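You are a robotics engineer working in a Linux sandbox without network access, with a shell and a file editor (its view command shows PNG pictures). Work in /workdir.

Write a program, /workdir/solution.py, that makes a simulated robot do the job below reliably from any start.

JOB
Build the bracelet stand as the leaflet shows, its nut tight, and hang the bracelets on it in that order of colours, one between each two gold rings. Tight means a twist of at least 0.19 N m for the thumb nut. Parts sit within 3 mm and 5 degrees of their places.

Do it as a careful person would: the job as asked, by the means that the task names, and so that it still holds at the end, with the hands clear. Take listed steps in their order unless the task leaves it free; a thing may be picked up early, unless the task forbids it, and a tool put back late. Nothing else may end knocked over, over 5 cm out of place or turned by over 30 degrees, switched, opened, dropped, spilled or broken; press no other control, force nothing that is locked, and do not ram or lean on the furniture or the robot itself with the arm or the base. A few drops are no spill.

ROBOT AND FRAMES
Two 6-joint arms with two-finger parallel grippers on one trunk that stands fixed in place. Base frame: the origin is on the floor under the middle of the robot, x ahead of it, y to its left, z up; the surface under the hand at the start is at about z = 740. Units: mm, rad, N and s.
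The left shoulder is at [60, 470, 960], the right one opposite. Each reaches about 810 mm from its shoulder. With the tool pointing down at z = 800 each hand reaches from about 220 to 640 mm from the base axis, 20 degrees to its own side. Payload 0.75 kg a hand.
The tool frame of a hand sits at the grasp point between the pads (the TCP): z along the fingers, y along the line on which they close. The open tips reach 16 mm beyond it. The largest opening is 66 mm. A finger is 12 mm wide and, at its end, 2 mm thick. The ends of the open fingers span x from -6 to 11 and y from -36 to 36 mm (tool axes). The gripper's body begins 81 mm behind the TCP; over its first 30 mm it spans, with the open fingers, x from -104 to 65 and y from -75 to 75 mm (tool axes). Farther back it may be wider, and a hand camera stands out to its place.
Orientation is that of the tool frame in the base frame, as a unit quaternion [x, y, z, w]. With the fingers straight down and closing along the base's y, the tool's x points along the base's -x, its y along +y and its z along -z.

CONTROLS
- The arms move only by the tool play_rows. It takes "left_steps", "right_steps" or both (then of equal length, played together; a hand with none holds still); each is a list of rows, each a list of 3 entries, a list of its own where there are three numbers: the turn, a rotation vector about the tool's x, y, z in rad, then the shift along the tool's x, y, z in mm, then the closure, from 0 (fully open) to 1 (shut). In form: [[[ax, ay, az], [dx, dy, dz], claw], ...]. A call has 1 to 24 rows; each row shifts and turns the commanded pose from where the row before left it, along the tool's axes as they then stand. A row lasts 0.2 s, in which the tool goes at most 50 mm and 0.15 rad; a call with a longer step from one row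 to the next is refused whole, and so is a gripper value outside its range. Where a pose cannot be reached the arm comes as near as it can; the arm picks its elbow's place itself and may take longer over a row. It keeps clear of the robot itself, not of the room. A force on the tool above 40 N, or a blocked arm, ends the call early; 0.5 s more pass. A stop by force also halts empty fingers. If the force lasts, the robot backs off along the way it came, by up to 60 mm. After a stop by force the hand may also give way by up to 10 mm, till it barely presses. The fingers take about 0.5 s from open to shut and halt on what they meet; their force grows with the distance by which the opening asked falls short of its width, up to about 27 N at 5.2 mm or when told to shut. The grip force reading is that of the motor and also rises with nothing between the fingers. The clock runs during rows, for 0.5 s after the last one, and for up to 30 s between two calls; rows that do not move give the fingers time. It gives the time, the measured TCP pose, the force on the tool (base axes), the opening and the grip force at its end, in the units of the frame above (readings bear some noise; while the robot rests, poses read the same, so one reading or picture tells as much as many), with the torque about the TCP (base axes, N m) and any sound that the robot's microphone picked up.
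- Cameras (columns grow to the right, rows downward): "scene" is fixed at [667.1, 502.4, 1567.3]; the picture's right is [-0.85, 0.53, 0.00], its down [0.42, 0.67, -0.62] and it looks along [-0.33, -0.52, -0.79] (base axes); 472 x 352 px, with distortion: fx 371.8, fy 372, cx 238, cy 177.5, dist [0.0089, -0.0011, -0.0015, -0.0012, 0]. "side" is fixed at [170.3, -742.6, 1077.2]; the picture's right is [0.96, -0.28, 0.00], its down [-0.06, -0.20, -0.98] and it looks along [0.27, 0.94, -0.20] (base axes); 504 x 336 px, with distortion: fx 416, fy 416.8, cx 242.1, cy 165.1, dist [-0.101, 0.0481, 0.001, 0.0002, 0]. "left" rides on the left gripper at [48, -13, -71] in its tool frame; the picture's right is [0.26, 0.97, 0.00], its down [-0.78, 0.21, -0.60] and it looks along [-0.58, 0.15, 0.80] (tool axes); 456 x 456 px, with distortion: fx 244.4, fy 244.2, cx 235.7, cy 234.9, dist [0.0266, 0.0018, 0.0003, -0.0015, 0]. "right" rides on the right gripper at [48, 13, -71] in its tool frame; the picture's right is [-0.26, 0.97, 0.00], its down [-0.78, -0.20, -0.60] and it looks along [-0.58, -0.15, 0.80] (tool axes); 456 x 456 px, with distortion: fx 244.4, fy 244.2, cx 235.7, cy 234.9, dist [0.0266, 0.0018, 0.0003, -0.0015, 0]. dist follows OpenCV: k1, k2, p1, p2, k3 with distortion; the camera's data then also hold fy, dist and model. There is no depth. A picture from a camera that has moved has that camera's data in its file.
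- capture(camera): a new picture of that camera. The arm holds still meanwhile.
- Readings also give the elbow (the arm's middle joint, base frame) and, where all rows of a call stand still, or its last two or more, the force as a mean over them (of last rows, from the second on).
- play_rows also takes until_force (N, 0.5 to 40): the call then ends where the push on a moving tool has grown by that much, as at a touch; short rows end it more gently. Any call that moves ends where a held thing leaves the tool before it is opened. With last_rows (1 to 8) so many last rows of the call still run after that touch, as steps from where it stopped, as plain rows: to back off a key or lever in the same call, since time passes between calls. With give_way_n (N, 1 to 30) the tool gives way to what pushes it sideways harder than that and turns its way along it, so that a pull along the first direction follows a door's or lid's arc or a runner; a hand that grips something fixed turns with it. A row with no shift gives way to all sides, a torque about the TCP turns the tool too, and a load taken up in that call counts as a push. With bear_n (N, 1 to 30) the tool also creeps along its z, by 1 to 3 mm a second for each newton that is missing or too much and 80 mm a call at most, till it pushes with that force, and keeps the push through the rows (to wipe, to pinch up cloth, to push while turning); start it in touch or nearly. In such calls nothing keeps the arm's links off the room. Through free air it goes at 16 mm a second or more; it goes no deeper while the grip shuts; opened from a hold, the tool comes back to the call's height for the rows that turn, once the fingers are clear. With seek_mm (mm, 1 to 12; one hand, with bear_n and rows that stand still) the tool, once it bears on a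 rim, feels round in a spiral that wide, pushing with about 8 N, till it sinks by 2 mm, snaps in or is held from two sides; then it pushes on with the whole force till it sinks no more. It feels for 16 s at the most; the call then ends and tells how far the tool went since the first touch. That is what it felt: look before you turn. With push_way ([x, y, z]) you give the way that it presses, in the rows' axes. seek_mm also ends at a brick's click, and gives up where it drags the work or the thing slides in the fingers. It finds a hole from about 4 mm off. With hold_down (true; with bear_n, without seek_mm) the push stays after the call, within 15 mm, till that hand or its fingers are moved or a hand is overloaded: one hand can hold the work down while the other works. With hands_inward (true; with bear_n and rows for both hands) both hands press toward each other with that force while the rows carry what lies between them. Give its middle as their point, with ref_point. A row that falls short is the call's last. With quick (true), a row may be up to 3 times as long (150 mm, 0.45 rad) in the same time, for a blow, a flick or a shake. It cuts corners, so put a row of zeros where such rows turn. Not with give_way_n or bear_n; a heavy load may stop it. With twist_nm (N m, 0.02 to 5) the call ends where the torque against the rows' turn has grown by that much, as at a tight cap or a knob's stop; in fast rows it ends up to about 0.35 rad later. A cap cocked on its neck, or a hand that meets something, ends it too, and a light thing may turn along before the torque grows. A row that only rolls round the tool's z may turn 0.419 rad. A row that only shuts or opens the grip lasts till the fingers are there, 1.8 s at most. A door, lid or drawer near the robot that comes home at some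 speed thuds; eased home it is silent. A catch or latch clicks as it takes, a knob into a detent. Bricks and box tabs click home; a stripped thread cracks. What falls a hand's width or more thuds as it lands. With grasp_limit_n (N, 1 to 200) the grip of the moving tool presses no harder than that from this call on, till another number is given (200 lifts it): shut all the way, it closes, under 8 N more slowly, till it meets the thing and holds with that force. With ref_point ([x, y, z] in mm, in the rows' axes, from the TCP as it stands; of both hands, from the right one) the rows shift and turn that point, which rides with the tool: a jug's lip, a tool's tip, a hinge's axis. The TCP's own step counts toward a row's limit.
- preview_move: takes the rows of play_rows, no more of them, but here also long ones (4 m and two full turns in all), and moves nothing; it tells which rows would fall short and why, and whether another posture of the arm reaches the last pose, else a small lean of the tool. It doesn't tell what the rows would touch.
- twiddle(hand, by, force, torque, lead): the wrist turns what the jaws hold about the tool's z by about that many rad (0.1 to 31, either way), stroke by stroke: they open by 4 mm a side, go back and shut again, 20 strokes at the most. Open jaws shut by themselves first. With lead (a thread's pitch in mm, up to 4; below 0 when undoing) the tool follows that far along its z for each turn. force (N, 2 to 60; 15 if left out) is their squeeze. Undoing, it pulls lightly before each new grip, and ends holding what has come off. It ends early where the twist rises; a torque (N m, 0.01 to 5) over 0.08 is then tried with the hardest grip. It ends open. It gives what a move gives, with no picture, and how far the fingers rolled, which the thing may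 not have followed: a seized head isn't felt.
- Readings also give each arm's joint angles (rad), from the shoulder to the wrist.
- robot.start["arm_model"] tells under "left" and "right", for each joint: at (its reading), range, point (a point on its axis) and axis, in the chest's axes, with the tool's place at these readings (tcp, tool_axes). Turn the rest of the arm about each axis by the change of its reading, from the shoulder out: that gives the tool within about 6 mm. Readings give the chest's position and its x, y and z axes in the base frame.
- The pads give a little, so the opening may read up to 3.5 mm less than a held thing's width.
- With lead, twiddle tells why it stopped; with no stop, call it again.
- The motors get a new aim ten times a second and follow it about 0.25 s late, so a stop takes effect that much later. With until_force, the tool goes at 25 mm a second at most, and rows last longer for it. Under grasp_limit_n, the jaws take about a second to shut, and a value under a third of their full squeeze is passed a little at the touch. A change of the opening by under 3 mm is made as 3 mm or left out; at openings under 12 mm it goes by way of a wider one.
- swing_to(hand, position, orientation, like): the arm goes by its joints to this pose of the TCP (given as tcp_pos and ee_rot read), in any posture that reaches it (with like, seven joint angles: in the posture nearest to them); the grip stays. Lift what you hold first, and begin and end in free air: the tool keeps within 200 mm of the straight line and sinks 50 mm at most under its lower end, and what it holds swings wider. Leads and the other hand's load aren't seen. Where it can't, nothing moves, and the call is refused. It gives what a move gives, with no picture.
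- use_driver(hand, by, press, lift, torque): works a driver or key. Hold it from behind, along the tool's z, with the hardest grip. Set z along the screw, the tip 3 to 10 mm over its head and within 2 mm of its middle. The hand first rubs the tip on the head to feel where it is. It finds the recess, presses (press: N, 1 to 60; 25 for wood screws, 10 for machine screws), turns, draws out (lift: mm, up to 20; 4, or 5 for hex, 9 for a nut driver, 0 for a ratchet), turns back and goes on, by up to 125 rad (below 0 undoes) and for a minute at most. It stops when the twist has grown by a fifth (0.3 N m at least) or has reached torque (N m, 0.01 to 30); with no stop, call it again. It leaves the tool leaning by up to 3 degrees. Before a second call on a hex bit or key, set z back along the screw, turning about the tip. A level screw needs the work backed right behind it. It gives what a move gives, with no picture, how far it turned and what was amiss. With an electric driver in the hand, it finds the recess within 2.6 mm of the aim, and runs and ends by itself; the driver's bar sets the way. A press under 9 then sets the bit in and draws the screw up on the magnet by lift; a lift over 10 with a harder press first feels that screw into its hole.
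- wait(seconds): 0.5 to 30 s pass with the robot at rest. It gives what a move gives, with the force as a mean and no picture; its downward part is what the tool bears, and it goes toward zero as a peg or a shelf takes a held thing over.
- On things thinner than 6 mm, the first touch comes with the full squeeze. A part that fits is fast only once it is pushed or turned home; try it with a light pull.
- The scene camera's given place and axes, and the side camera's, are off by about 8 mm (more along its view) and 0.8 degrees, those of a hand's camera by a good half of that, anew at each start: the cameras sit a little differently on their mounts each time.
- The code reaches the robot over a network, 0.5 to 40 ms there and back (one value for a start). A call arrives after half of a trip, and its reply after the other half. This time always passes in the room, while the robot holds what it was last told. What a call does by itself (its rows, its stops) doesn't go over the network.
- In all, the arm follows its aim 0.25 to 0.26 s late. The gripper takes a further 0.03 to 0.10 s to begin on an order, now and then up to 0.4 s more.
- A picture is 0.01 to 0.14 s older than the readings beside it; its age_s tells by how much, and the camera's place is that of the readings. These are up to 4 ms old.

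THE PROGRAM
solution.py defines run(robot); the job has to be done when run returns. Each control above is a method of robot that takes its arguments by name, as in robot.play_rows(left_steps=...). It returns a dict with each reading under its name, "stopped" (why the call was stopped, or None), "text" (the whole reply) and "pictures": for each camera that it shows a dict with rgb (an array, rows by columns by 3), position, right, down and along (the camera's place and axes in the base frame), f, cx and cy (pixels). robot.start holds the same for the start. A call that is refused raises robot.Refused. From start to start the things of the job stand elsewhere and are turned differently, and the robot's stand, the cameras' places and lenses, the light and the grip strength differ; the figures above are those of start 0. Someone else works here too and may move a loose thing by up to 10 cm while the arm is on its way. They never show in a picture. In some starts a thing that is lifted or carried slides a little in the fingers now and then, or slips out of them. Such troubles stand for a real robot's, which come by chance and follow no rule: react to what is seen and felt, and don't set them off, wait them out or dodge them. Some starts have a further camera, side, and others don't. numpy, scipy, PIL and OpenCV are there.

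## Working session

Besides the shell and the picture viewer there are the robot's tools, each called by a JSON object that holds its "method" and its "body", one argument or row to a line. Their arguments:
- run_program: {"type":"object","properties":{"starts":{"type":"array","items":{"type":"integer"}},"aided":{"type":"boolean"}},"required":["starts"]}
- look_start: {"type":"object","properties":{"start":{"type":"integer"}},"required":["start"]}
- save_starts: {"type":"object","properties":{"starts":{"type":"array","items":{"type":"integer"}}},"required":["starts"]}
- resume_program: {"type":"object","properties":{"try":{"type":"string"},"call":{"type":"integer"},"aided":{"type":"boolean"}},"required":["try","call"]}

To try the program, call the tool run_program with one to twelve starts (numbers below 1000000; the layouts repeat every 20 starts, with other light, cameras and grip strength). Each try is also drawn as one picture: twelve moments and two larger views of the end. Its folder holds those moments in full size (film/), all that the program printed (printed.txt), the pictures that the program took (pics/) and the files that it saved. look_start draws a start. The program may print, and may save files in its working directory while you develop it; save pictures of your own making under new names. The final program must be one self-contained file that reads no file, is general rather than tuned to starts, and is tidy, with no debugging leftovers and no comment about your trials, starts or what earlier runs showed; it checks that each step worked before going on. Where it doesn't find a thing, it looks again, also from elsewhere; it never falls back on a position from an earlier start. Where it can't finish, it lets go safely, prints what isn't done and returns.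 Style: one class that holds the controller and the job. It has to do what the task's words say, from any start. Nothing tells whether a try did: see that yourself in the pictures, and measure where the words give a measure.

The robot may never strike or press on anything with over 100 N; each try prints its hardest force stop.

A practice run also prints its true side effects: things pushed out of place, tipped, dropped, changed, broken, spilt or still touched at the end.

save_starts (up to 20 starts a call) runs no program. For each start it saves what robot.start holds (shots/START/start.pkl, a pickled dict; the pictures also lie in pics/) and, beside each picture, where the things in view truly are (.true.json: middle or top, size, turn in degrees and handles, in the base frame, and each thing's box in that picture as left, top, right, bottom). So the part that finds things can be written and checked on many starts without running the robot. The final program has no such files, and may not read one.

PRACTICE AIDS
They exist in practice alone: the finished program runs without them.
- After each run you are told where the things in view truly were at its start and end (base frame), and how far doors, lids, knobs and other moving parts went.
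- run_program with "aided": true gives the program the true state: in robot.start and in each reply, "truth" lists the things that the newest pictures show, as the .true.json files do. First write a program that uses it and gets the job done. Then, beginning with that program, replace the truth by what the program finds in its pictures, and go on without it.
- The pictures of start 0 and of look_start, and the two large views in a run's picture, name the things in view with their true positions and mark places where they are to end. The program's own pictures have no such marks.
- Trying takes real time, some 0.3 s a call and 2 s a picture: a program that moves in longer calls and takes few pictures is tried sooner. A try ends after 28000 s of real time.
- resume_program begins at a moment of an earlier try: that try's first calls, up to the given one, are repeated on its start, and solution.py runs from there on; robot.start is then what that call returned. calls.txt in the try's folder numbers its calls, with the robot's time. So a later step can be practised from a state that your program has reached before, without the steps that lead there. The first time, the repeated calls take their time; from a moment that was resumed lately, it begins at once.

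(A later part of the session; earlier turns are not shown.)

```bash
cd /workdir && sed -n 520,1000p solution.py
```

```text
QUARTER_TURN = np.float32([[0, 1], [-1, 0]])


def camera_pose(picture):
    axes = np.array([picture['right'], picture['down'], picture['along']]).T
    return pose(picture['position'], Rotation.from_matrix(axes).as_matrix())


def project(picture, points):
    """The pixels of points given in the camera's axes."""
    x, y = np.moveaxis(points[..., :2] / np.maximum(points[..., 2:], 1e-3), -1, 0)
    k1, k2, p1, p2, k3 = picture['dist']
    r2 = np.minimum(x * x + y * y, 2.5)
    scale = 1 + r2 * (k1 + r2 * (k2 + r2 * k3))
    u = x * scale + 2 * p1 * x * y + p2 * (r2 + 2 * x * x)
    v = y * scale + 2 * p2 * x * y + p1 * (r2 + 2 * y * y)
    return np.stack([picture['f'] * u + picture['cx'], picture['fy'] * v + picture['cy']], -1)


def in_view(picture, points, border=4):
    size = np.array(picture['rgb'].shape[1::-1])
    pixels = project(picture, points)
    return (points[..., 2] > 15) & np.all((pixels > border) & (pixels < size - 1 - border), -1)


def pick(image, pixels):
    """The values of an image at a grid of pixels."""
    pixels = pixels.astype(np.float32)
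    return cv2.remap(image, pixels[..., 0], pixels[..., 1], cv2.INTER_LINEAR,
                     borderMode=cv2.BORDER_REPLICATE)


def hue(colour):
    return cv2.cvtColor(np.float32([[colour]]), cv2.COLOR_RGB2HSV)[0, 0, 0]


def hue_gap(a, b):
    return abs((a - b + 180) % 360 - 180)


def goldness(picture):
    """How golden each pixel is, from 0 to 1."""
    red, green, blue = np.moveaxis(np.log(cv2.GaussianBlur(picture['rgb'], (0, 0), 0.8) + 8.), 2, 0)
    glare = np.clip((green - 5.4) / 0.15, 0, 1)
    return (np.clip((2.5 + 3 * glare) * (green - blue) - 0.6 + 0.3 * glare, 0, 1)
            * (red > green - 0.05) * (red - green < 0.9 * (green - blue)))


def likeness(picture, name):
    """How well each pixel's colour suits a part, from 0 to 1."""
    if name not in HUES:
        return goldness(picture) * (name in GOLDEN)
    smooth = cv2.GaussianBlur(picture['rgb'].astype(np.float32) + 8, (0, 0), 0.8)
    hues, saturation, _ = cv2.split(cv2.cvtColor(smooth, cv2.COLOR_RGB2HSV))
    off = hue_gap(hues, HUES[name]) / (11 if HUES[name] < 60 else 18)
    return np.clip(2 - off, 0, 1) * np.clip(5 * saturation - 1.5, 0, 1)


def contour(picture, thing, eye, spacing):
    """Points along a shape's edges and outlines as seen from the eye, about spacing pixels apart.

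    Also gives their tangents and the number of the line that each lies on."""
    lines = [thing.edges]
    for a, b, radius in thing.rods:
        axis = unit(b - a)
        out = eye - a - axis * ((eye - a) @ axis)
        ratio = min(radius / norm(out), 1)
        for side in (1, -1):
            way = ratio * unit(out) + side * np.sqrt(1 - ratio ** 2) * np.cross(axis, unit(out))
            lines.append([(a + radius * way, b + radius * way)])
    lines = np.concatenate(lines)
    rays = unit(lines - eye)
    counts = (norm(rays[:, 0] - rays[:, 1], axis=1) * picture['f'] / spacing + 0.5).astype(int)
    line = np.repeat(np.arange(len(lines)), counts)
    share = (np.arange(len(line)) - np.repeat(np.cumsum(counts) - counts, counts) + 1)
    along = (lines[:, 1] - lines[:, 0])[line]
    points, tangents = lines[line, 0] + along * (share / (counts[line] + 1))[:, None], unit(along)
    if len(thing.beads):
        sight = unit(eye - thing.beads)[:, None]
        across = unit(np.cross(sight, (0.3, 0.1, 0.9)))
        ring = circle(1, 2, 0, 10)
        out = ring[:, :1] * across + ring[:, 1:2] * np.cross(sight, across)
        points = (thing.beads[:, None] + BEAD_RADIUS * out).reshape(-1, 3)
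        tangents = np.cross(sight, out).reshape(-1, 3)
        line = np.repeat(np.arange(len(thing.beads)), len(ring))
    return points, tangents, line


def image_motion(picture, at, points, tangents):
    """Pixels and normals of contour points of a thing whose pose in the camera is at, and how
    the pixels move with that pose."""
    seen = apply(at, points)
    pixels = project(picture, seen)
    along = unit(project(picture, apply(at, points + 0.1 * tangents)) - pixels)
    slopes = np.concatenate([np.broadcast_to(np.eye(2), (len(seen), 2, 2)),
                             -seen[:, :2, None] / seen[:, 2:, None]], axis=2)
    slopes = slopes * picture['f'] / seen[:, 2:, None] @ at[:3, :3]
    jacobian = np.concatenate([slopes, np.cross(points[:, None], slopes)], axis=2)
    return pixels, along @ QUARTER_TURN, jacobian


def edge_strength(picture, level):
    """Edge strength above its surroundings, for eight normals, at 1 / 2 ** level of full size and
    with a border of zeros."""
    if 'strength' not in picture:
        image = cv2.GaussianBlur(np.log(picture['rgb'].astype(np.float32) + 15), (0, 0), 0.7)
        dx, dy = (cv2.Sobel(image, -1, *order, scale=1 / 8) for order in ((1, 0), (0, 1)))
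        xx, xy, yy = (cv2.transform(a, np.ones((1, 3))) for a in (dx * dx, dx * dy, dy * dy))
        size = np.sqrt(xx + yy) + 1e-6
        size = picture.get('unknown', 1) / (size + 0.03 + cv2.GaussianBlur(size, (0, 0), 4)) / size
        maps = [np.maximum((xx - yy) * np.cos(a) + 2 * xy * np.sin(a), 0) * size
                for a in np.arange(8, dtype=np.float32) * np.float32(np.pi / 4)]
        pyramid = [cv2.GaussianBlur(np.dstack(maps), (0, 0), 0.7)]
        for _ in range(3):
            pyramid.append(cv2.pyrDown(pyramid[-1]))
        border = ((1, 1), (1, 1), (0, 0))
        picture['strength'] = [np.pad(a - cv2.blur(a, (11, 11)), border) * 1.6 ** k
                               for k, a in enumerate(pyramid)]
    return picture['strength'][level]


def strength_at(picture, level, pixels, normals):
    """The strength of edges with these normals at these pixels."""
    strength = edge_strength(picture, level)
    bins = np.rint(np.arctan2(normals[..., 1], normals[..., 0]) * 8 / np.pi).astype(int) % 8
    u, v = (np.clip(pixels[..., k] / 2 ** level + 1.5, 0, strength.shape[1 - k] - 1).astype(int)
            for k in (0, 1))
    return strength[v, u, bins]


def rough_fit(picture, at, covariance, points, tangents, random):
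    """Searches the poses that the covariance allows for those whose contour lies on edges."""
    pixels, normals, jacobian = image_motion(picture, at, points, tangents)
    moves = (jacobian @ np.linalg.cholesky(covariance)).reshape(-1, 6)
    _, sizes, modes = np.linalg.svd(moves / np.sqrt(len(points)), full_matrices=False)
    blur, tried = max(norm(sizes), 1.), random.normal(size=(2000, 6)) * 1.3 * (sizes > 0.4)
    while True:
        blur *= 0.6
        level = int(np.clip(np.log2(blur / 1.2), 0, 3))
        shifted = pixels + (tried @ modes @ moves.T).reshape(len(tried), -1, 2)
        score = strength_at(picture, level, shifted, normals).mean(1) - 0.001 * (tried ** 2).sum(1)
        best = tried[np.argsort(-score)[:40]]
        if blur < 0.5:
            return at @ motion(np.linalg.cholesky(covariance) @ (best[:5].mean(0) @ modes))
        jitter = np.minimum(0.45 * blur / (sizes + 1e-9), 0.7) * (sizes > 0.4)
        varied = np.repeat(best, 20, axis=0) + random.normal(size=(800, 6)) * jitter
        tried = np.vstack([best, varied])


def find_edges(picture, pixels, normals, reach):
    """Looks along each normal for the likeliest edge within reach: its pixel and its weight."""
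    if 'linear' not in picture:
        picture['linear'] = (picture['rgb'].astype(np.float32) / 255) ** 2.2
    steps = np.arange(-reach - 2, reach + 2.1, 0.25)
    line = pixels[:, None] + normals[:, None] * steps[:, None]
    along = (normals @ QUARTER_TURN)[:, None]
    profile = sum(pick(picture['linear'], line + k * along) for k in (-1, 0, 1)) / 3
    slope = 4 * norm(gaussian_filter1d(profile, 2, axis=1, order=1), axis=2)
    before, here, after = slope[:, :-2], slope[:, 1:-1], slope[:, 2:]
    steps = steps[1:-1]
    score = ((here >= before) & (here > after) & (abs(steps) <= reach)) * np.sqrt(here) \
        * np.exp(-0.5 * (steps / (0.6 * reach)) ** 2)
    index = np.arange(len(pixels)), score.argmax(1)
    a, b, c = before[index], here[index], after[index]
    found = steps[index[1]] + 0.125 * np.clip((a - c) / (a - 2 * b + c - 1e-12), -1, 1)
    contrast = b / (norm(profile.mean(1), axis=1) + 0.02) * (score[index] > 0)
    return pixels + normals * found[:, None], np.clip((contrast - 0.05) / 0.15, 0, 1)


def distinctness(pixels, normals, points, line):
    """How much each contour point counts. Lines that fall together in the picture count as one."""
    i, j = KDTree(pixels).query_pairs(4, output_type='ndarray').T
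    close = (abs(((pixels[i] - pixels[j]) * normals[i]).sum(1)) < 2) \
        & (abs((normals[i] * normals[j]).sum(1)) > 0.9)
    own = (line[i] == line[j]) | (norm(points[i] - points[j], axis=1) < 2.5)
    same, total = (1 + np.bincount(np.r_[i[some], j[some]], minlength=len(pixels))
                   for some in (close & own, close))
    return same / total


def fine_fit(picture, at, prior, covariance, points, tangents, line):
    """Fits a pose to the edges near its contour.

    Gives the pose, the information and the gradient about the prior, and how many points fitted."""
    stiffness = np.linalg.inv(covariance)
    crowd = np.bincount(line)[line]
    for reach, tolerance in ((3, 1.5), (2.5, 0.9), (2, 0.6), (2, 0.6)):
        pixels, normals, jacobian = image_motion(picture, at, points, tangents)
        found, weights = find_edges(picture, pixels, normals, reach)
        counts = distinctness(pixels, normals, points, line)
        for _ in range(3):
            pixels, normals, jacobian = image_motion(picture, at, points, tangents)
            rows = np.einsum('nc,nck->nk', normals, jacobian)
            bias = 0.2 ** 2 + (0.12 * norm(rows[:, :3], axis=1)) ** 2
            errors = ((found - pixels) * normals).sum(1)
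            agrees = counts * weights / (1 + errors ** 2 / (tolerance ** 2 + bias)) ** 1.5
            weighted = rows.T * agrees * counts / (0.3 ** 2 + bias * (1 + crowd / 2))
            information, offset = weighted @ rows, between(prior, at)
            gradient = weighted @ errors + information @ offset
            at = at @ motion(np.linalg.solve(information + stiffness,
                                             weighted @ errors - stiffness @ offset))
    return SimpleNamespace(pose=at, information=information, gradient=gradient,
                           lasting=lasting_doubt(at, points), strain=offset @ stiffness @ offset,
                           share=agrees.sum() / counts.sum(), count=agrees.sum(),
                           points=counts.sum())


def lasting_doubt(at, points):
    """The covariance of what a fit gets wrong however many points it has: above all the distance
    of a thing, which it takes from its size, and the tilt of a small one."""
    centre, size = points.mean(0), norm(points.std(0))
    sight, lever = centre - inverse(at)[:3, 3], adjoint(pose(centre))
    along, tilt = np.outer(unit(sight), unit(sight)), min(3.2 / size, 0.3) ** 2
    doubt = spread(0.12, 0.1)
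    doubt[:3, :3] += along * (0.025 * norm(sight)) ** 2
    doubt[3:, 3:] += (np.eye(3) - 0.93 * along) * tilt ** 2
    return lever @ doubt @ lever.T


def aspects(picture, thing, ways, count=48):
    """Some points and tangents of the contour that a shape shows toward each of the ways."""
    solids, found = gather([(thing, np.eye(4), -0.35)]), []
    for eye in thing.middle + 260 * ways:
        points, tangents, _ = contour(picture, thing, eye, 2)
        seen = np.flatnonzero(~hidden(eye, points, solids))
        seen = seen[np.linspace(0, len(seen) - 1, count).astype(int)]
        found.append((points[seen] - thing.middle, tangents[seen]))
    return np.float32(found)


def pose_rater(name, pictures, random):
    """A function that rates many poses of a part, each its axes and its middle on the board, by
    the edges and colours in several pictures. Level 0 is the sharpest."""
    thing, ways = SHAPES[name], unit(random.normal(size=(200, 3)))
    contours = aspects(pictures[0], thing, ways)
    body = np.float32(random.permutation(thing.points)[:24] - thing.middle)
    colours = [[cv2.GaussianBlur(likeness(picture, name) * picture['unknown'], (0, 0), blur)
                for blur in (0.7, 1.4, 2.8)] for picture in pictures]

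    def rate_one(picture, colour, axes, middles, level):
        axes = np.float32(axes.transpose(0, 2, 1) @ picture['eye'][:3, :3])
        middles = np.float32(apply(inverse(picture['eye']), middles))[:, None]
        shown = contours[(-(axes * middles).sum(2) @ ways.T).argmax(1)]
        points, tangents = shown[:, 0] @ axes + middles, shown[:, 1] @ axes
        along = tangents[..., :2] * points[..., 2:] - points[..., :2] * tangents[..., 2:]
        edges = strength_at(picture, level, project(picture, points), along @ QUARTER_TURN)
        filled = pick(colour[level], project(picture, body @ axes + middles))
        return np.sqrt(np.maximum(edges.mean(1) + 0.2 * filled.mean(1), 0) + 0.02)

    return lambda *poses: np.mean([rate_one(*view, *poses) for view in zip(pictures, colours)], 0)


def hunt(name, pictures, place, scatter, random):
    """Searches every way in which a part may lie round a place on the board.

    Gives the poses that suit the pictures, the best first."""
    thing, rate, count = SHAPES[name], pose_rater(name, pictures, random), 10000
    hull = thing.points[ConvexHull(thing.points).vertices] - thing.middle
    faces, flips = Rotation.create_group('O'), Rotation.create_group('D2')
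    starts = []

    def highest(middles):
        return np.where(board_edge(middles[:, 0], middles[:, 1]) > 5, TABLE, RACK_TOP)

    for _ in range(scatter // 3):
        tilts = random.normal(size=(count, 3)) * random.uniform(0, 0.7, (count, 1)) ** 2
        axes = (Rotation.from_rotvec(UP * random.uniform(0, 2 * np.pi, (count, 1)))
                * Rotation.from_rotvec(tilts) * faces[random.integers(24, size=count)]).as_matrix()
        places = place + random.normal(size=(count, 2)) * scatter
        ground = random.uniform(TABLE, highest(places))
        middles = np.c_[places, ground - (axes[:, 2] @ hull.T).min(1)]
        best = np.argsort(-rate(axes, middles, 2))[:150]
        starts.append((axes[best], middles[best]))
    axes, middles = map(np.concatenate, zip(*starts))
    levers = np.sqrt(hull.var(0).sum() - hull.var(0))
    for size in np.geomspace(6, 0.5, 16):
        level, count = int(np.clip(np.log2(size / 0.65), 0, 2)), len(axes)
        ratings = rate(axes, middles, level)
        for step in range(24):
            twists, shifts = random.normal(size=(2, count, 3)) * random.uniform(0, size, (count, 1))
            turns = Rotation.from_rotvec(twists / levers)
            if step % 3 == 0:
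                turns = flips[random.integers(4, size=count)]
                shifts = random.normal(size=(count, 1)) * (levers == levers.min()) * thing.size / 8
            tried = axes @ turns.as_matrix(), middles + (axes * shifts[:, None]).sum(2)
            new, bottom = rate(*tried, level), tried[1][:, 2] + (tried[0][:, 2] @ hull.T).min(1)
            better = (new > ratings) & (TABLE - 4 < bottom) & (bottom < highest(tried[1]) + 8)
            for old, changed in zip((axes, middles, ratings), (*tried, new)):
                old[better] = changed[better]
        best = np.argsort(-ratings)[:max(count * 3 // 4, 60)]
        axes, middles = axes[best], middles[best]
    distinct = np.sort(np.unique(np.round(middles / 12), axis=0, return_index=True)[1])
    return [pose(middles[k], axes[k]) @ pose(-thing.middle) for k in distinct]


# ---------------------------------------------------------------- the controller and the job

TIGHT = 0.19  # N m
TOLERANCE = 3, 5  # mm, degrees

# How far each joint rests from its aim (mrad): a steady part and its growth with the weight's
# torque, then the play that friction leaves to either side, and its growth. They are refined on the
# way.
JOINT_LAG = np.array([(0, 0, 2.2, 0), (-9, 2.2, 2.9, 1.4), (-1, 0, 3, 1.0),
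                      (0, 0, 2.2, 0), (1, 0, 2.7, 0), (0, 0, 2, 0)]) / 1000
JOINT_LEVERS = np.array([600, 600, 450, 100, 200, 80])
EASY_WRIST = np.array([0, 0.6, 0])
DETOUR = 20  # what it takes from the merit of a hold if the part has to be taken anew

# Covariances of the joints' errors: fixed, for each N m of weight, changing, and after a push.
ZERO = np.diag(np.array([1.5, 1.5, 1.5, 3, 2.5, 2.5]) * DEG) ** 2
SAG = np.diag(np.array([0.01, 0.2, 0.3, 1, 1, 1]) * DEG) ** 2
SWAY = np.diag([1.2e-3, 1.2e-3, 1.5e-3, 2.5e-3, 2.5e-3, 2.5e-3]) ** 2
STRAIN = np.diag([2e-3, 2e-3, 3e-3, 8e-3, 8e-3, 6e-3]) ** 2

# Covariances of how parts sit or shift.
FOOT_PLAY = spread((1.5, 1.5, 0.01), (0.01, 0.01, 1))
POST_PLAY = spread((0.4, 0.4, 0.3), (1, 1, 2))
RACKED = spread((1.5, 1, 1), (3, 8, 2))
IN_FINGERS = spread((1, 0.2, 1), (0.5, 1.5, 0.5))
FLAT = np.diag([1, 1, 0.01, 0.01, 0.01, 1])

# The middle of the table's area that both arms reach, round which the board is looked for.
WITHIN_REACH = pose((480, 0, 740 - TABLE))

# Places on the board to look at: first those that cover it, then others in between.
SURVEY = ((-10, 200), (-10, -200), (120, 200), (120, -200), (-140, 190), (-140, -190), (130, 0),
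          (-100, -1))
SECOND_SURVEY = ((60, 300), (60, -300), (-80, 310), (-80, -310), (60, 90), (60, -90), (170, 110),
                 (170, -110), (170, 300), (170, -300), (-170, 60))


def lost(name):
    """The error for a thing that is not where it should be, and has to be looked for."""
    error = RuntimeError(f'the {name} is not where it should be')
    error.missing = name
    return error


class StandBuilder:
    """Holds the controller and the job. Whatever does not go as planned raises a RuntimeError."""

    def __init__(self, robot):
        self.robot, self.reading = robot, robot.start
        self.random = np.random.default_rng(1)
        self.value, self.parent, self.slot, self.shapes = {}, {}, {}, {}
        self.covariance = np.zeros((0, 0))
        self.aim, self.opening, self.lag, self.lag_doubt = {}, {}, {}, {}
        self.touching = dict.fromkeys(HANDS, False)
        self.seats, self.lying, self.done, self.troubles = {}, set(), [], []
        self.site, self.picture = WITHIN_REACH, None
        pictures = robot.start['pictures']
        for hand in HANDS:
            self.aim[hand], self.opening[hand] = self.read_pose(hand), WIDEST
            self.lag[hand] = JOINT_LAG.copy()
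            self.lag_doubt[hand] = np.tile(np.diag([3e-3, 5e-4, 1e-3, 3e-4]) ** 2, (6, 1, 1))
            for error, covariance in ((' zero', ZERO), (' sag', SAG), (' sway', SWAY)):
                self.add(hand + error, np.zeros(6), covariance)
            mount = inverse(self.read_pose(hand)) @ camera_pose(pictures[hand])
            self.add(hand + ' camera', mount, spread(4.5, 0.35), hand)
        self.add('scene camera', camera_pose(pictures['scene']), spread((8, 8, 14), 0.8))

    # ------------------------------------------------------------ where things are
    # One Kalman filter holds the errors of both arms' joints, the cameras' mounts and the pose of
    # every part, each in the axes of what carries it.

    def add(self, name, value, covariance, parent=None, thing=None):
        """Starts the estimate of a pose, or of six joint errors, afresh."""
        if name not in self.slot:
            self.slot[name] = slice(len(self.covariance), len(self.covariance) + 6)
            self.covariance = np.pad(self.covariance, (0, 6))
        slot = self.slot[name]
        self.covariance[slot], self.covariance[:, slot] = 0, 0
        self.covariance[slot, slot] = covariance
        self.value[name], self.parent[name] = value, parent
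        if thing:
            self.shapes[name] = thing

    def memory(self):
        """A copy of the estimate, to go back to."""
        parts = self.value, self.parent, self.slot, self.shapes, self.covariance
        return [part.copy() for part in parts]

    def recall(self, memory):
        parts = [part.copy() for part in memory]
        self.value, self.parent, self.slot, self.shapes, self.covariance = parts

    def read_pose(self, hand):
        return pose(self.reading[hand + '_tcp_pos'],
                    Rotation.from_quat(self.reading[hand + '_ee_rot']).as_matrix())

    def read_joints(self, hand):
        return np.delete(self.reading[hand + '_joint angles'], 2) * JOINT_SIGNS[hand]

    def width(self, hand):
        return self.reading[hand + '_gripper_width']

    def joint_error(self, hand, q):
        return (self.value[hand + ' zero'] + self.value[hand + ' sway']
                + self.value[hand + ' sag'] * weight_torques(hand, q))

    def joints(self, hand):
        """The true joint angles, as far as they are known."""
        q = self.read_joints(hand)
        return q + self.joint_error(hand, q)

    def where(self, name):
        """The pose of a hand, a camera or a part in the base frame."""
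        if name is None:
            return np.eye(4)
        if name in HANDS:
            return chain(name, self.joints(name))[0]
        return self.where(self.parent[name]) @ self.value[name]

    def sensitivity(self, name):
        """How the state moves a thing, as twists in the base frame."""
        if name in self.parent:
            twists = self.sensitivity(self.parent[name])
            twists[:, self.slot[name]] += adjoint(self.where(name))
            return twists
        twists = np.zeros((6, len(self.covariance)))
        if name in HANDS:
            q = self.joints(name)
            _, axes, points = chain(name, q)
            screws = np.c_[np.cross(points, axes), axes].T
            twists[:, self.slot[name + ' zero']] = twists[:, self.slot[name + ' sway']] = screws
            twists[:, self.slot[name + ' sag']] = screws * weight_torques(name, q)
        return twists

    def relative(self, name, base):
        """The pose of a thing in the axes of base, and how the state moves it in its own axes."""
        at = self.where(name)
        return (inverse(self.where(base)) @ at,
                adjoint(inverse(at)) @ (self.sensitivity(name) - self.sensitivity(base)))

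    def attach(self, name, parent):
        """From now on the thing moves with the parent."""
        step = np.eye(len(self.covariance))
        self.value[name], step[self.slot[name]] = self.relative(name, parent)
        self.covariance, self.parent[name] = step @ self.covariance @ step.T, parent
        self.lying.discard(name)

    def loosen(self, name, covariance):
        self.covariance[self.slot[name], self.slot[name]] += covariance

    def fade(self, name, kept, rest, play):
        """Lets a thing stray round its rest, within its play."""
        slot, value = self.slot[name], self.value[name]
        if rest is None:
            self.value[name] = value * kept
        else:
            self.value[name] = rest @ motion(between(rest, value) * kept)
        self.covariance[slot] *= kept
        self.covariance[:, slot] *= kept
        self.loosen(name, play * (1 - kept ** 2))

    def update(self, rows, information, gradient):
        """The filter's update by a measured pose, given in information form."""
        shared = self.covariance @ rows.T
        gain = shared @ np.linalg.inv(np.eye(6) + information @ rows @ shared)
        self.covariance -= gain @ information @ shared.T
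        self.covariance = (self.covariance + self.covariance.T) / 2
        change = gain @ gradient
        for name, slot in self.slot.items():
            value, step = self.value[name], change[slot]
            self.value[name] = value + step if value.ndim == 1 else value @ motion(step)

    def held(self, hand):
        return [name for name in self.shapes if self.parent[name] == hand]

    def arm(self, hand, q=None, opening=None):
        """The shapes of an arm with their poses: two fingers, the palm, the forearm."""
        tool, axes, points = chain(hand, self.joints(hand) if q is None else q)
        half = (self.width(hand) if opening is None else opening) / 2
        forearm = pose(points[2], np.c_[np.cross(axes[2], axes[3]), axes[2], axes[3]])
        return [(FINGERS[sign], tool @ pose((0, sign * half, 0))) for sign in (1, -1)] + [
            (PALMS[hand], tool), (LINK, forearm)]

    # ------------------------------------------------------------ seeing

    def screen(self, name, camera, margin=0.3):
```

```bash
cd /workdir && sed -n 1000,1400p solution.py
```

```text
    def screen(self, name, camera, margin=0.3):
        """The solids that may hide a thing from a camera, grown a little where they are others."""
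        placed = [(thing, self.where(other), -0.35 if other == name else margin)
                  for other, thing in self.shapes.items()]
        for hand in HANDS:
            count, grown = (2, 0.7) if hand == self.parent[camera] else (4, 2.)
            placed += [(thing, at, grown) for thing, at in self.arm(hand)[:count]]
        return gather(placed)

    def visible_contour(self, picture, name, at):
        """The contour points of a thing that the picture shows, if its pose in the camera is at."""
        thing, solids = self.shapes[name], self.screen(name, picture['camera'])
        camera = self.where(picture['camera'])
        for spacing in (5, 2.5):
            points, tangents, line = contour(picture, thing, inverse(at)[:3, 3], spacing)
            keep = np.flatnonzero(in_view(picture, apply(at, points)))
            keep = keep[~hidden(camera[:3, 3], apply(camera @ at, points[keep]), solids)]
            if len(keep) > 50:
                break
        return points[keep], tangents[keep], line[keep]

    def fit(self, picture, name, slack, searches=1):
        """Fits a thing to a picture, allowing for it to have moved by the slack."""
        own = self.value[name]
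        prior, rows = self.relative(name, picture['camera'])
        points, tangents, line = self.visible_contour(picture, name, prior)
        if len(points) < 15:
            return None
        covariance = rows @ self.covariance @ rows.T + slack + spread(0.5, 0.1)
        fits = [fine_fit(picture, prior, prior, covariance, points, tangents, line)]
        for search in range(searches):
            if search and fits[0].share > 0.55:
                break
            some = self.random.permutation(len(points))[:250]
            start = rough_fit(picture, prior, covariance, points[some], tangents[some], self.random)
            self.value[name] = own @ inverse(prior) @ start
            seen = self.visible_contour(picture, name, start)
            self.value[name] = own
            if len(seen[0]) >= 15:
                fits.append(fine_fit(picture, start, prior, covariance, *seen))
        most = max(fit.points for fit in fits)
        return max(fits, key=lambda fit: (fit.count - 0.3 * fit.points) / most - 0.012 * fit.strain)

    def track(self, picture, name, slack=0, least=0.42):
        """Corrects the estimate by what a picture shows of a thing. Tells whether it is there,
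        or None where the picture shows too little."""
        fit = self.fit(picture, name, slack, searches=3)
        if fit and fit.share > least:
            self.take_in(picture, name, fit, slack)
            return True
        return False if fit and fit.points * (0.52 - fit.share) > 10 else None

    def take_in(self, picture, name, fit, slack=0):
        """Updates the estimate by a fit. If the fit surprises, the thing has moved by its slack.
        If that does not explain it either, it counts for less."""
        rows = self.relative(name, picture['camera'])[1]
        covariance = rows @ self.covariance @ rows.T
        noise = np.linalg.inv(fit.information + np.linalg.inv(spread(100, 100)))
        error, noise = noise @ fit.gradient, noise + fit.lasting

        def misfit(doubt):
            return error @ np.linalg.solve(doubt, error)

        def surprise(doubt):
            return misfit(doubt) + np.linalg.slogdet(doubt)[1]

        if surprise(noise + covariance) - surprise(noise + covariance + slack) > 12:
            self.loosen(name, slack)
            covariance = covariance + slack
        while misfit(noise + covariance) > 20:
            noise = noise * 2
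        information = np.linalg.inv(noise)
        self.update(rows, information, information @ error)

    def find_fingers(self, picture):
        """Tells from the fingers' edges how the camera sits on its hand."""
        hand = self.parent[picture['camera']]
        prior, rows = self.relative(hand, picture['camera'])
        covariance = rows @ self.covariance @ rows.T
        thing = SimpleNamespace(rods=[], beads=[], edges=np.concatenate(
            [FINGERS[sign].edges + (0, sign * self.width(hand) / 2, 0) for sign in (1, -1)]))
        points, tangents, line = contour(picture, thing, inverse(prior)[:3, 3], 6)
        keep = in_view(picture, apply(prior, points), 20)
        points, tangents, line = points[keep], tangents[keep], line[keep]
        fits = []
        for _ in range(3):
            start = rough_fit(picture, prior, covariance, points, tangents, self.random)
            fits.append(fine_fit(picture, start, prior, covariance, points, tangents, line))
        fit = max(fits, key=lambda fit: fit.share)
        if fit.share > 0.6:
            self.update(rows, fit.information / 2, fit.gradient / 2)

    def capture(self, camera):
        picture = self.robot.capture(camera=camera)['pictures'][camera]
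        return dict(picture, camera=camera + ' camera')

    def leeway(self, name, shift):
        """The covariance of a part's having moved by about shift, in the ways open to it."""
        if self.parent[name] in HANDS:
            lever = adjoint(inverse(self.value[name]) @ pose(PINCH))
            return lever @ IN_FINGERS @ lever.T * shift ** 2
        return spread(shift, shift * 80 / SHAPES[name].size) * (FLAT if name in self.lying else 1)

    def look(self, hand, *names, slack=1.):
        """Takes a picture and tracks the board, what stands of the stand, and the parts named,
        which may have moved by about slack (mm). Tells for each whether it was found.

        If one is missing, it tries again in another order, and allows for more."""
        self.picture, before, tries = self.capture(hand), self.memory(), []
        for order, more in ((1, 0), (-1, 1), (1, 2), (-1, 6)):
            self.recall(before)
            for arm in HANDS:
                self.loosen(arm + ' sway', STRAIN * more)
            slacks = {'board': 0, 'foot': FOOT_PLAY * (1 + more), **dict.fromkeys(self.seats, 0),
                      **{name: self.leeway(name, slack + more) for name in names}}
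            found = {name: self.track(self.picture, name, slacks[name], 0.42 + more / 60)
                     for name in list(slacks)[::order]}
            tries.append((sum(map(bool, found.values())), found, self.memory()))
            if False not in found.values():
                break
        _, found, best = max(tries, key=itemgetter(0))
        self.recall(best)
        for name in ('board', 'foot'):
            if found[name] is False and self.track(self.capture('scene'), name) is False:
                raise lost(name)
        for name in set(names) & set(self.held(hand)):
            slid = norm((self.value[name] - before[0][name])[:3, 3]) > 3
            if found[name] is False or slid and name == 'bar':
                found[name] = self.refit(name) or found[name]
        return found

    # ------------------------------------------------------------ moving

    def play(self, hand, rows, **options):
        """Plays rows, keeps count of the arm's aim, and checks that all went well."""
        before = self.read_joints(hand)
        try:
            self.reading = self.robot.play_rows(**{hand + '_steps': rows}, **options)
        except self.robot.Refused as refusal:
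            raise RuntimeError(str(refusal)) from refusal
        kept = 0.95 * np.exp(-norm(self.read_joints(hand) - before) / 0.5)
        self.fade(hand + ' sway', kept, None, SWAY)
        self.loosen(hand + ' zero', SWAY * (1 - kept ** 2) * 0.02)
        for name, seat in self.seats.items():
            self.fade(name, 0.8, *seat)
        for rotation, shift, _ in rows:
            self.aim[hand] = self.aim[hand] @ motion(shift + rotation)
        stopped = self.reading['stopped']
        if stopped:
            self.aim[hand] = self.read_pose(hand)
        elif 'out of reach' in self.reading['text'] or 'leant on' in self.reading['text']:
            q, stopped = self.read_joints(hand), 'the arm could not follow'
            self.aim[hand] = chain(hand, q - self.lag_at(hand, q, 0))[0]
        self.check_grips()
        if stopped:
            raise RuntimeError(stopped)

    def check_grips(self):
        """Notices a part that has slipped out of the fingers."""
        for hand in HANDS:
            for name in self.held(hand):
                if self.width(hand) < 3:
                    self.attach(name, 'board')
                    raise lost(name)

    def shake_up(self, hand):
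        """Allows for the joints' giving way under a push."""
        self.loosen(hand + ' sway', STRAIN)

    def lag_terms(self, hand, q, way):
        torque = weight_torques(hand, q)
        return np.c_[np.ones(6), torque, -way, -way * abs(torque)]

    def lag_at(self, hand, q, way):
        """How far the joints rest from their aims after turning one way (1) or the other (-1)."""
        return (self.lag_terms(hand, q, way * np.ones(6)) * self.lag[hand]).sum(1)

    def follow(self, hand, path, free=True, **options):
        """Leads an arm along a path of true joint angles, aiming past the joints' sag and play.

        After a move in free air, it learns from where the arm came to rest."""
        q = start = self.read_joints(hand)
        aimed, way = joint_angles(hand, self.aim[hand]), np.zeros(6)
        if aimed is not None:
            steady, back = self.lag_at(hand, q, 0), self.lag_at(hand, q, -1)
            way = np.clip((steady + aimed - q) / (back - steady), -1, 1)
        rows, closure, aim = [], 1 - self.opening[hand] / WIDEST, self.aim[hand]
        for true in path:
            last, q = q, true - self.joint_error(hand, true)
            way = np.clip(way + (q - last) / 0.0015, -1, 1)
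            goal = chain(hand, q - self.lag_at(hand, q, way))[0]
            step = between(aim, goal)
            for left in range(int(max(norm(step[:3]) / 48, norm(step[3:]) / 0.145)) + 1, 0, -1):
                step = between(aim, goal) / left
                rows.append([step[3:].round(4).tolist(), step[:3].round(1).tolist(), closure])
                aim = aim @ motion(rows[-1][1] + rows[-1][0])
        rows += [[[0, 0, 0], [0, 0, 0], closure]] * 2
        for first in range(0, len(rows), 24):
            self.play(hand, rows[first:first + 24], **options)
        error = self.read_joints(hand) - q
        if free and abs(error).max() < 0.06:
            self.learn_lag(hand, q, way, error, norm(q - start))
        if self.touching[hand] or not free:
            self.shake_up(hand)
        self.touching[hand] = not free

    def learn_lag(self, hand, q, way, error, distance):
        """Refines the lag of each joint that has turned far enough to take up its play."""
        terms, doubt, slid = self.lag_terms(hand, q, way), self.lag_doubt[hand], abs(way) == 1
        doubt[:, 0, 0] += 0.003 ** 2 * min(distance, 1) + 0.0004 ** 2
        shared = np.einsum('jab,jb->ja', doubt, terms)
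        gain = shared * (slid / ((shared * terms).sum(1) + 0.0022 ** 2))[:, None]
        self.lag[hand] += gain * error[:, None]
        doubt -= gain[:, :, None] * shared[:, None, :]

    @staticmethod
    def eased(steps):
        """Shares of a way that start and end gently, none more than 1 / steps from the last."""
        count = int(np.ceil(steps * 1.3)) + 1
        speed = np.minimum(np.sin(np.pi * (np.arange(count) + 0.5) / count), 0.6)
        return np.cumsum(speed) / speed.sum()

    def trace(self, hand, tools, **options):
        """Moves the tool through poses that lie close together, one to a row."""
        path = [self.joints(hand)]
        for start, goal in zip([self.where(hand)] + tools, tools):
            parts = int(abs(reaching(hand, goal) - path[-1]).max() / 0.3) + 1
            path += [reaching(hand, start @ motion(between(start, goal) * (k + 1) / parts))
                     for k in range(parts)]
        if abs(np.diff(path, axis=0)).max() > 1:
            raise RuntimeError('a joint is at its limit')
        self.follow(hand, path[1:], **options)

    def move(self, hand, *goals, step=10., **options):
        """Moves the tool on straight lines through poses."""
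        tools = []
        for start, goal in zip((self.where(hand),) + goals, goals):
            way = between(start, goal)
            tools += [start @ motion(way * share)
                      for share in self.eased(max(norm(way[:3]), 250 * norm(way[3:])) / step)]
        self.trace(hand, tools, **options)

    def set_opening(self, hand, opening):
        self.opening[hand] = min(opening, WIDEST)
        self.play(hand, [[[0, 0, 0], [0, 0, 0], 1 - self.opening[hand] / WIDEST]] * 3)

    def obstacles(self, hand, but=(), postures=(None,)):
        """The solids that an arm and its load have to keep clear of, with the other arm as it
        stands or in the given postures."""
        other = OTHER[hand]
        placed = [(thing, self.where(name), 0) for name, thing in self.shapes.items()
                  if self.parent[name] not in HANDS and name not in but]
        for q in postures:
            parts = self.arm(other, q)
            placed += [(thing, at, 3) for thing, at in parts]
            placed += [(self.shapes[name], parts[2][1] @ self.value[name], 0)
                       for name in self.held(other) if name not in but]
        return gather(placed + [(SURROUNDINGS, self.site, 0), (TRUNK, np.eye(4), 0)])

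    def gaps(self, hand, q, solids, opening=None):
        """How far each finger, the palm and the forearm keep from the solids, at the angles q."""
        return np.array([gap(apply(at, thing.points), solids)
                         for thing, at in self.arm(hand, q, opening)])

    def room(self, hand, q, solids, wary=False):
        """How far an arm at the joint angles q and its load keep from the solids. If wary, the load
        also has to keep low and well over the table, in case it slips."""
        rooms = list(self.gaps(hand, q, solids))
        for name in self.held(hand):
            at = chain(hand, q)[0] @ self.value[name]
            rooms.append(gap(apply(at, self.shapes[name].points), solids))
            if wary:
                x, _, z = apply(inverse(self.site), at[:3, 3])
                rooms += [x + 150, 350 - z]
        return min(rooms)

    def route(self, nodes, room, margin):
        """The shortest way in joint space from the first posture to the second, by way of others,
        on which the function room stays above the margin. Near its ends it may be tighter."""
        rooms = [room(q) for q in nodes[:2]]
        lengths = norm((np.array(nodes)[:, None] - nodes) * JOINT_LEVERS, axis=2)
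        costs, checked = lengths + 60, set()

        def clear(a, b):
            for share in self.random.permutation(np.linspace(0, 1, int(lengths[a, b] / 18) + 2)):
                ends = [rooms[k] - 2 + 0.1 * lengths[a, b] * far
                        for k, far in ((a, share), (b, 1 - share)) if k < 2]
                if room(nodes[a] + share * (nodes[b] - nodes[a])) < min([margin] + ends):
                    return False
            return True

        while True:
            previous = dijkstra(costs, indices=1, return_predecessors=True)[1]
            if previous[0] < 0:
                return None
            legs = [(0, previous[0])]
            while legs[-1][1] != 1:
                legs.append((legs[-1][1], previous[legs[-1][1]]))
            blocked = next((leg for leg in legs if leg not in checked and not clear(*leg)), None)
            if blocked is None:
                return [nodes[a] + share * (nodes[b] - nodes[a]) for a, b in legs
                        for share in self.eased(lengths[a, b] / 38)]
            checked.update(legs[:legs.index(blocked)])
            costs[blocked] = costs[blocked[::-1]] = np.inf

    def travel(self, hand, goal):
        """Takes the tool to a pose through free air, round what is in the way."""
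        solids, ends, side = self.obstacles(hand), (self.where(hand), goal), SIDE[hand]
        nodes = [self.joints(hand), reaching(hand, goal)]
        stops = [raised(behind(end, back), up) for end in ends
                 for back, up in ((50, 0), (0, 50), (70, 70), (160, 40), (60, 160), (160, 160))]
        stops += [pose((x, y * side, z), tool_axes(-20 * side, 35)) for x, y, z in
                  ((330, 330, 1080), (350, 160, 1090), (480, 280, 1080), (300, 200, 950))]
        stops += [self.site @ pose((-50, 230 * side, z), tool_axes(-yaw * side, pitch))
                  for z, yaw, pitch in ((170, 20, 35), (270, 20, 70), (270, 60, 60))]
        for margin, wary in ((16, True), (14, True), (14, False), (10, False), (6, False)):
            room = partial(self.room, hand, solids=solids, wary=wary)
            postures = (joint_angles(hand, stop) for stop in stops)
            nodes += [q for q in postures if q is not None and self.room(hand, q, solids) > margin]
            path = self.route(nodes[:2] + [q for q in nodes[2:] if room(q) > margin], room, margin)
            if path:
                self.follow(hand, path)
                return
            stops = [end @ motion(self.random.normal(size=6) * (size, size, size, .2, .2, .2))
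                     for end in ends for size in np.linspace(20, 120, 20)]
        raise RuntimeError('there is no free way')

    def park(self, hand):
        rest = pose((300, 340 * SIDE[hand], 1060), tool_axes(-20 * SIDE[hand], 25))
        if norm(between(self.where(hand), rest)) > 20:
            self.travel(hand, rest)

    def viewpoint(self, hand, target, heading, dip, distance, but=(), others=()):
        """A free tool pose from which the hand's camera sees the target points, if there is one.

        The line of sight should run toward heading and down by dip, in degrees. The other hand may
        go on to the poses others, of which the first is the one to be watched."""
        other, mount = OTHER[hand], self.value[hand + ' camera']
        postures = [joint_angles(other, tool) for tool in others] + [self.joints(other)]
        solids = self.obstacles(hand, postures=postures)
        screen = [(thing, self.where(name), -1.) for name, thing in self.shapes.items()
                  if name not in but]
        screen += [(thing, at, 0) for thing, at in self.arm(other, postures[0])[2:]]
        picture, centre = self.robot.start['pictures'][hand], np.mean(target, axis=0)
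        options = product((0, -12, 12, -25, 25, -45, 45), (0, 10, -10, 22), (1, 1.2, 1.45, 1.8),
                          (8, 16, 24, 46, 58), (0, -20, 20))
        for dh, dd, far, off, sideways in sorted(options, key=lambda o: (
                abs(o[0]) + abs(o[1]) + 50 * o[2] + abs(o[4]) / 2 + abs(o[3] - 16) / 8)):
            sight = tool_axes(heading + dh, 90 - dip - dd)
            axes = sight @ turn(-sideways * DEG, 0, 0) @ turn(0, off * DEG, 0)
            eye = centre - sight[:, 2] * distance * far
            tool = pose(eye - axes @ mount[:3, 3], axes)
            q = joint_angles(hand, tool)
            if q is None or q[4] < 0.25 or spare_angle(q) < 0.04 or stretch(hand, tool) > 596 \
                    or not in_view(picture, apply(inverse(tool @ mount), target), 15).all():
                continue
            fingers = [(thing, at, 4) for thing, at in self.arm(hand, q)[:2]]
            blocked = hidden(eye, target, gather(screen + fingers)).any()
            if not blocked and self.room(hand, q, solids) > 18:
                return tool
        return None

    def view(self, hand, *sight, **options):
        """Takes a hand to a viewpoint. Tells whether there is one."""
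        if not self.held(hand) and self.opening[hand] < WIDEST:
            self.set_opening(hand, WIDEST)
        tool = self.viewpoint(hand, *sight, **options)
        if tool is not None:
            self.travel(hand, tool)
        return tool is not None

    # ------------------------------------------------------------ finding

    def discover(self, pictures, name, parent, guesses, least):
        """Tries a thing at each guess, a pose with its covariance, and keeps the best of those that
        most pictures show with a share above least. If there is none, nothing changes."""
        before, options = self.memory(), []
        for guess, doubt in guesses:
            self.add(name, guess, doubt, parent, SHAPES[name])
            fits = [(picture, self.fit(picture, name, 0)) for picture in pictures]
            fits = [(picture, fit) for picture, fit in fits if fit]
            good = [(picture, fit) for picture, fit in fits if fit.share > least and fit.count > 16]
            if 2 * len(good) > len(pictures):
                rating = sum(fit.share * fit.count ** 0.3 for _, fit in fits)
                options.append((rating, guess, doubt, *good[0]))
        self.recall(before)
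        if options:
            _, guess, doubt, picture, fit = max(options, key=itemgetter(0))
            self.add(name, guess, 4 * doubt, parent, SHAPES[name])
            self.take_in(picture, name, fit)
            for picture in pictures:
                self.track(picture, name)
        return bool(options)

    def find_base(self, name, near):
        """Looks for the board or the foot round a pose, ever wider, with each camera in turn."""
        if name == 'board':
            spacing, doubt = 50, spread((35, 35, 1), (0.05, 0.05, 3))
        else:
            spacing, doubt = 33, spread((20, 20, 0.2), (0.1, 0.1, 10))
        sweeps = (100, [0]), (200, [0, -10, 10]), (100, [-20, 20, -30, 30, -50, 50])
```

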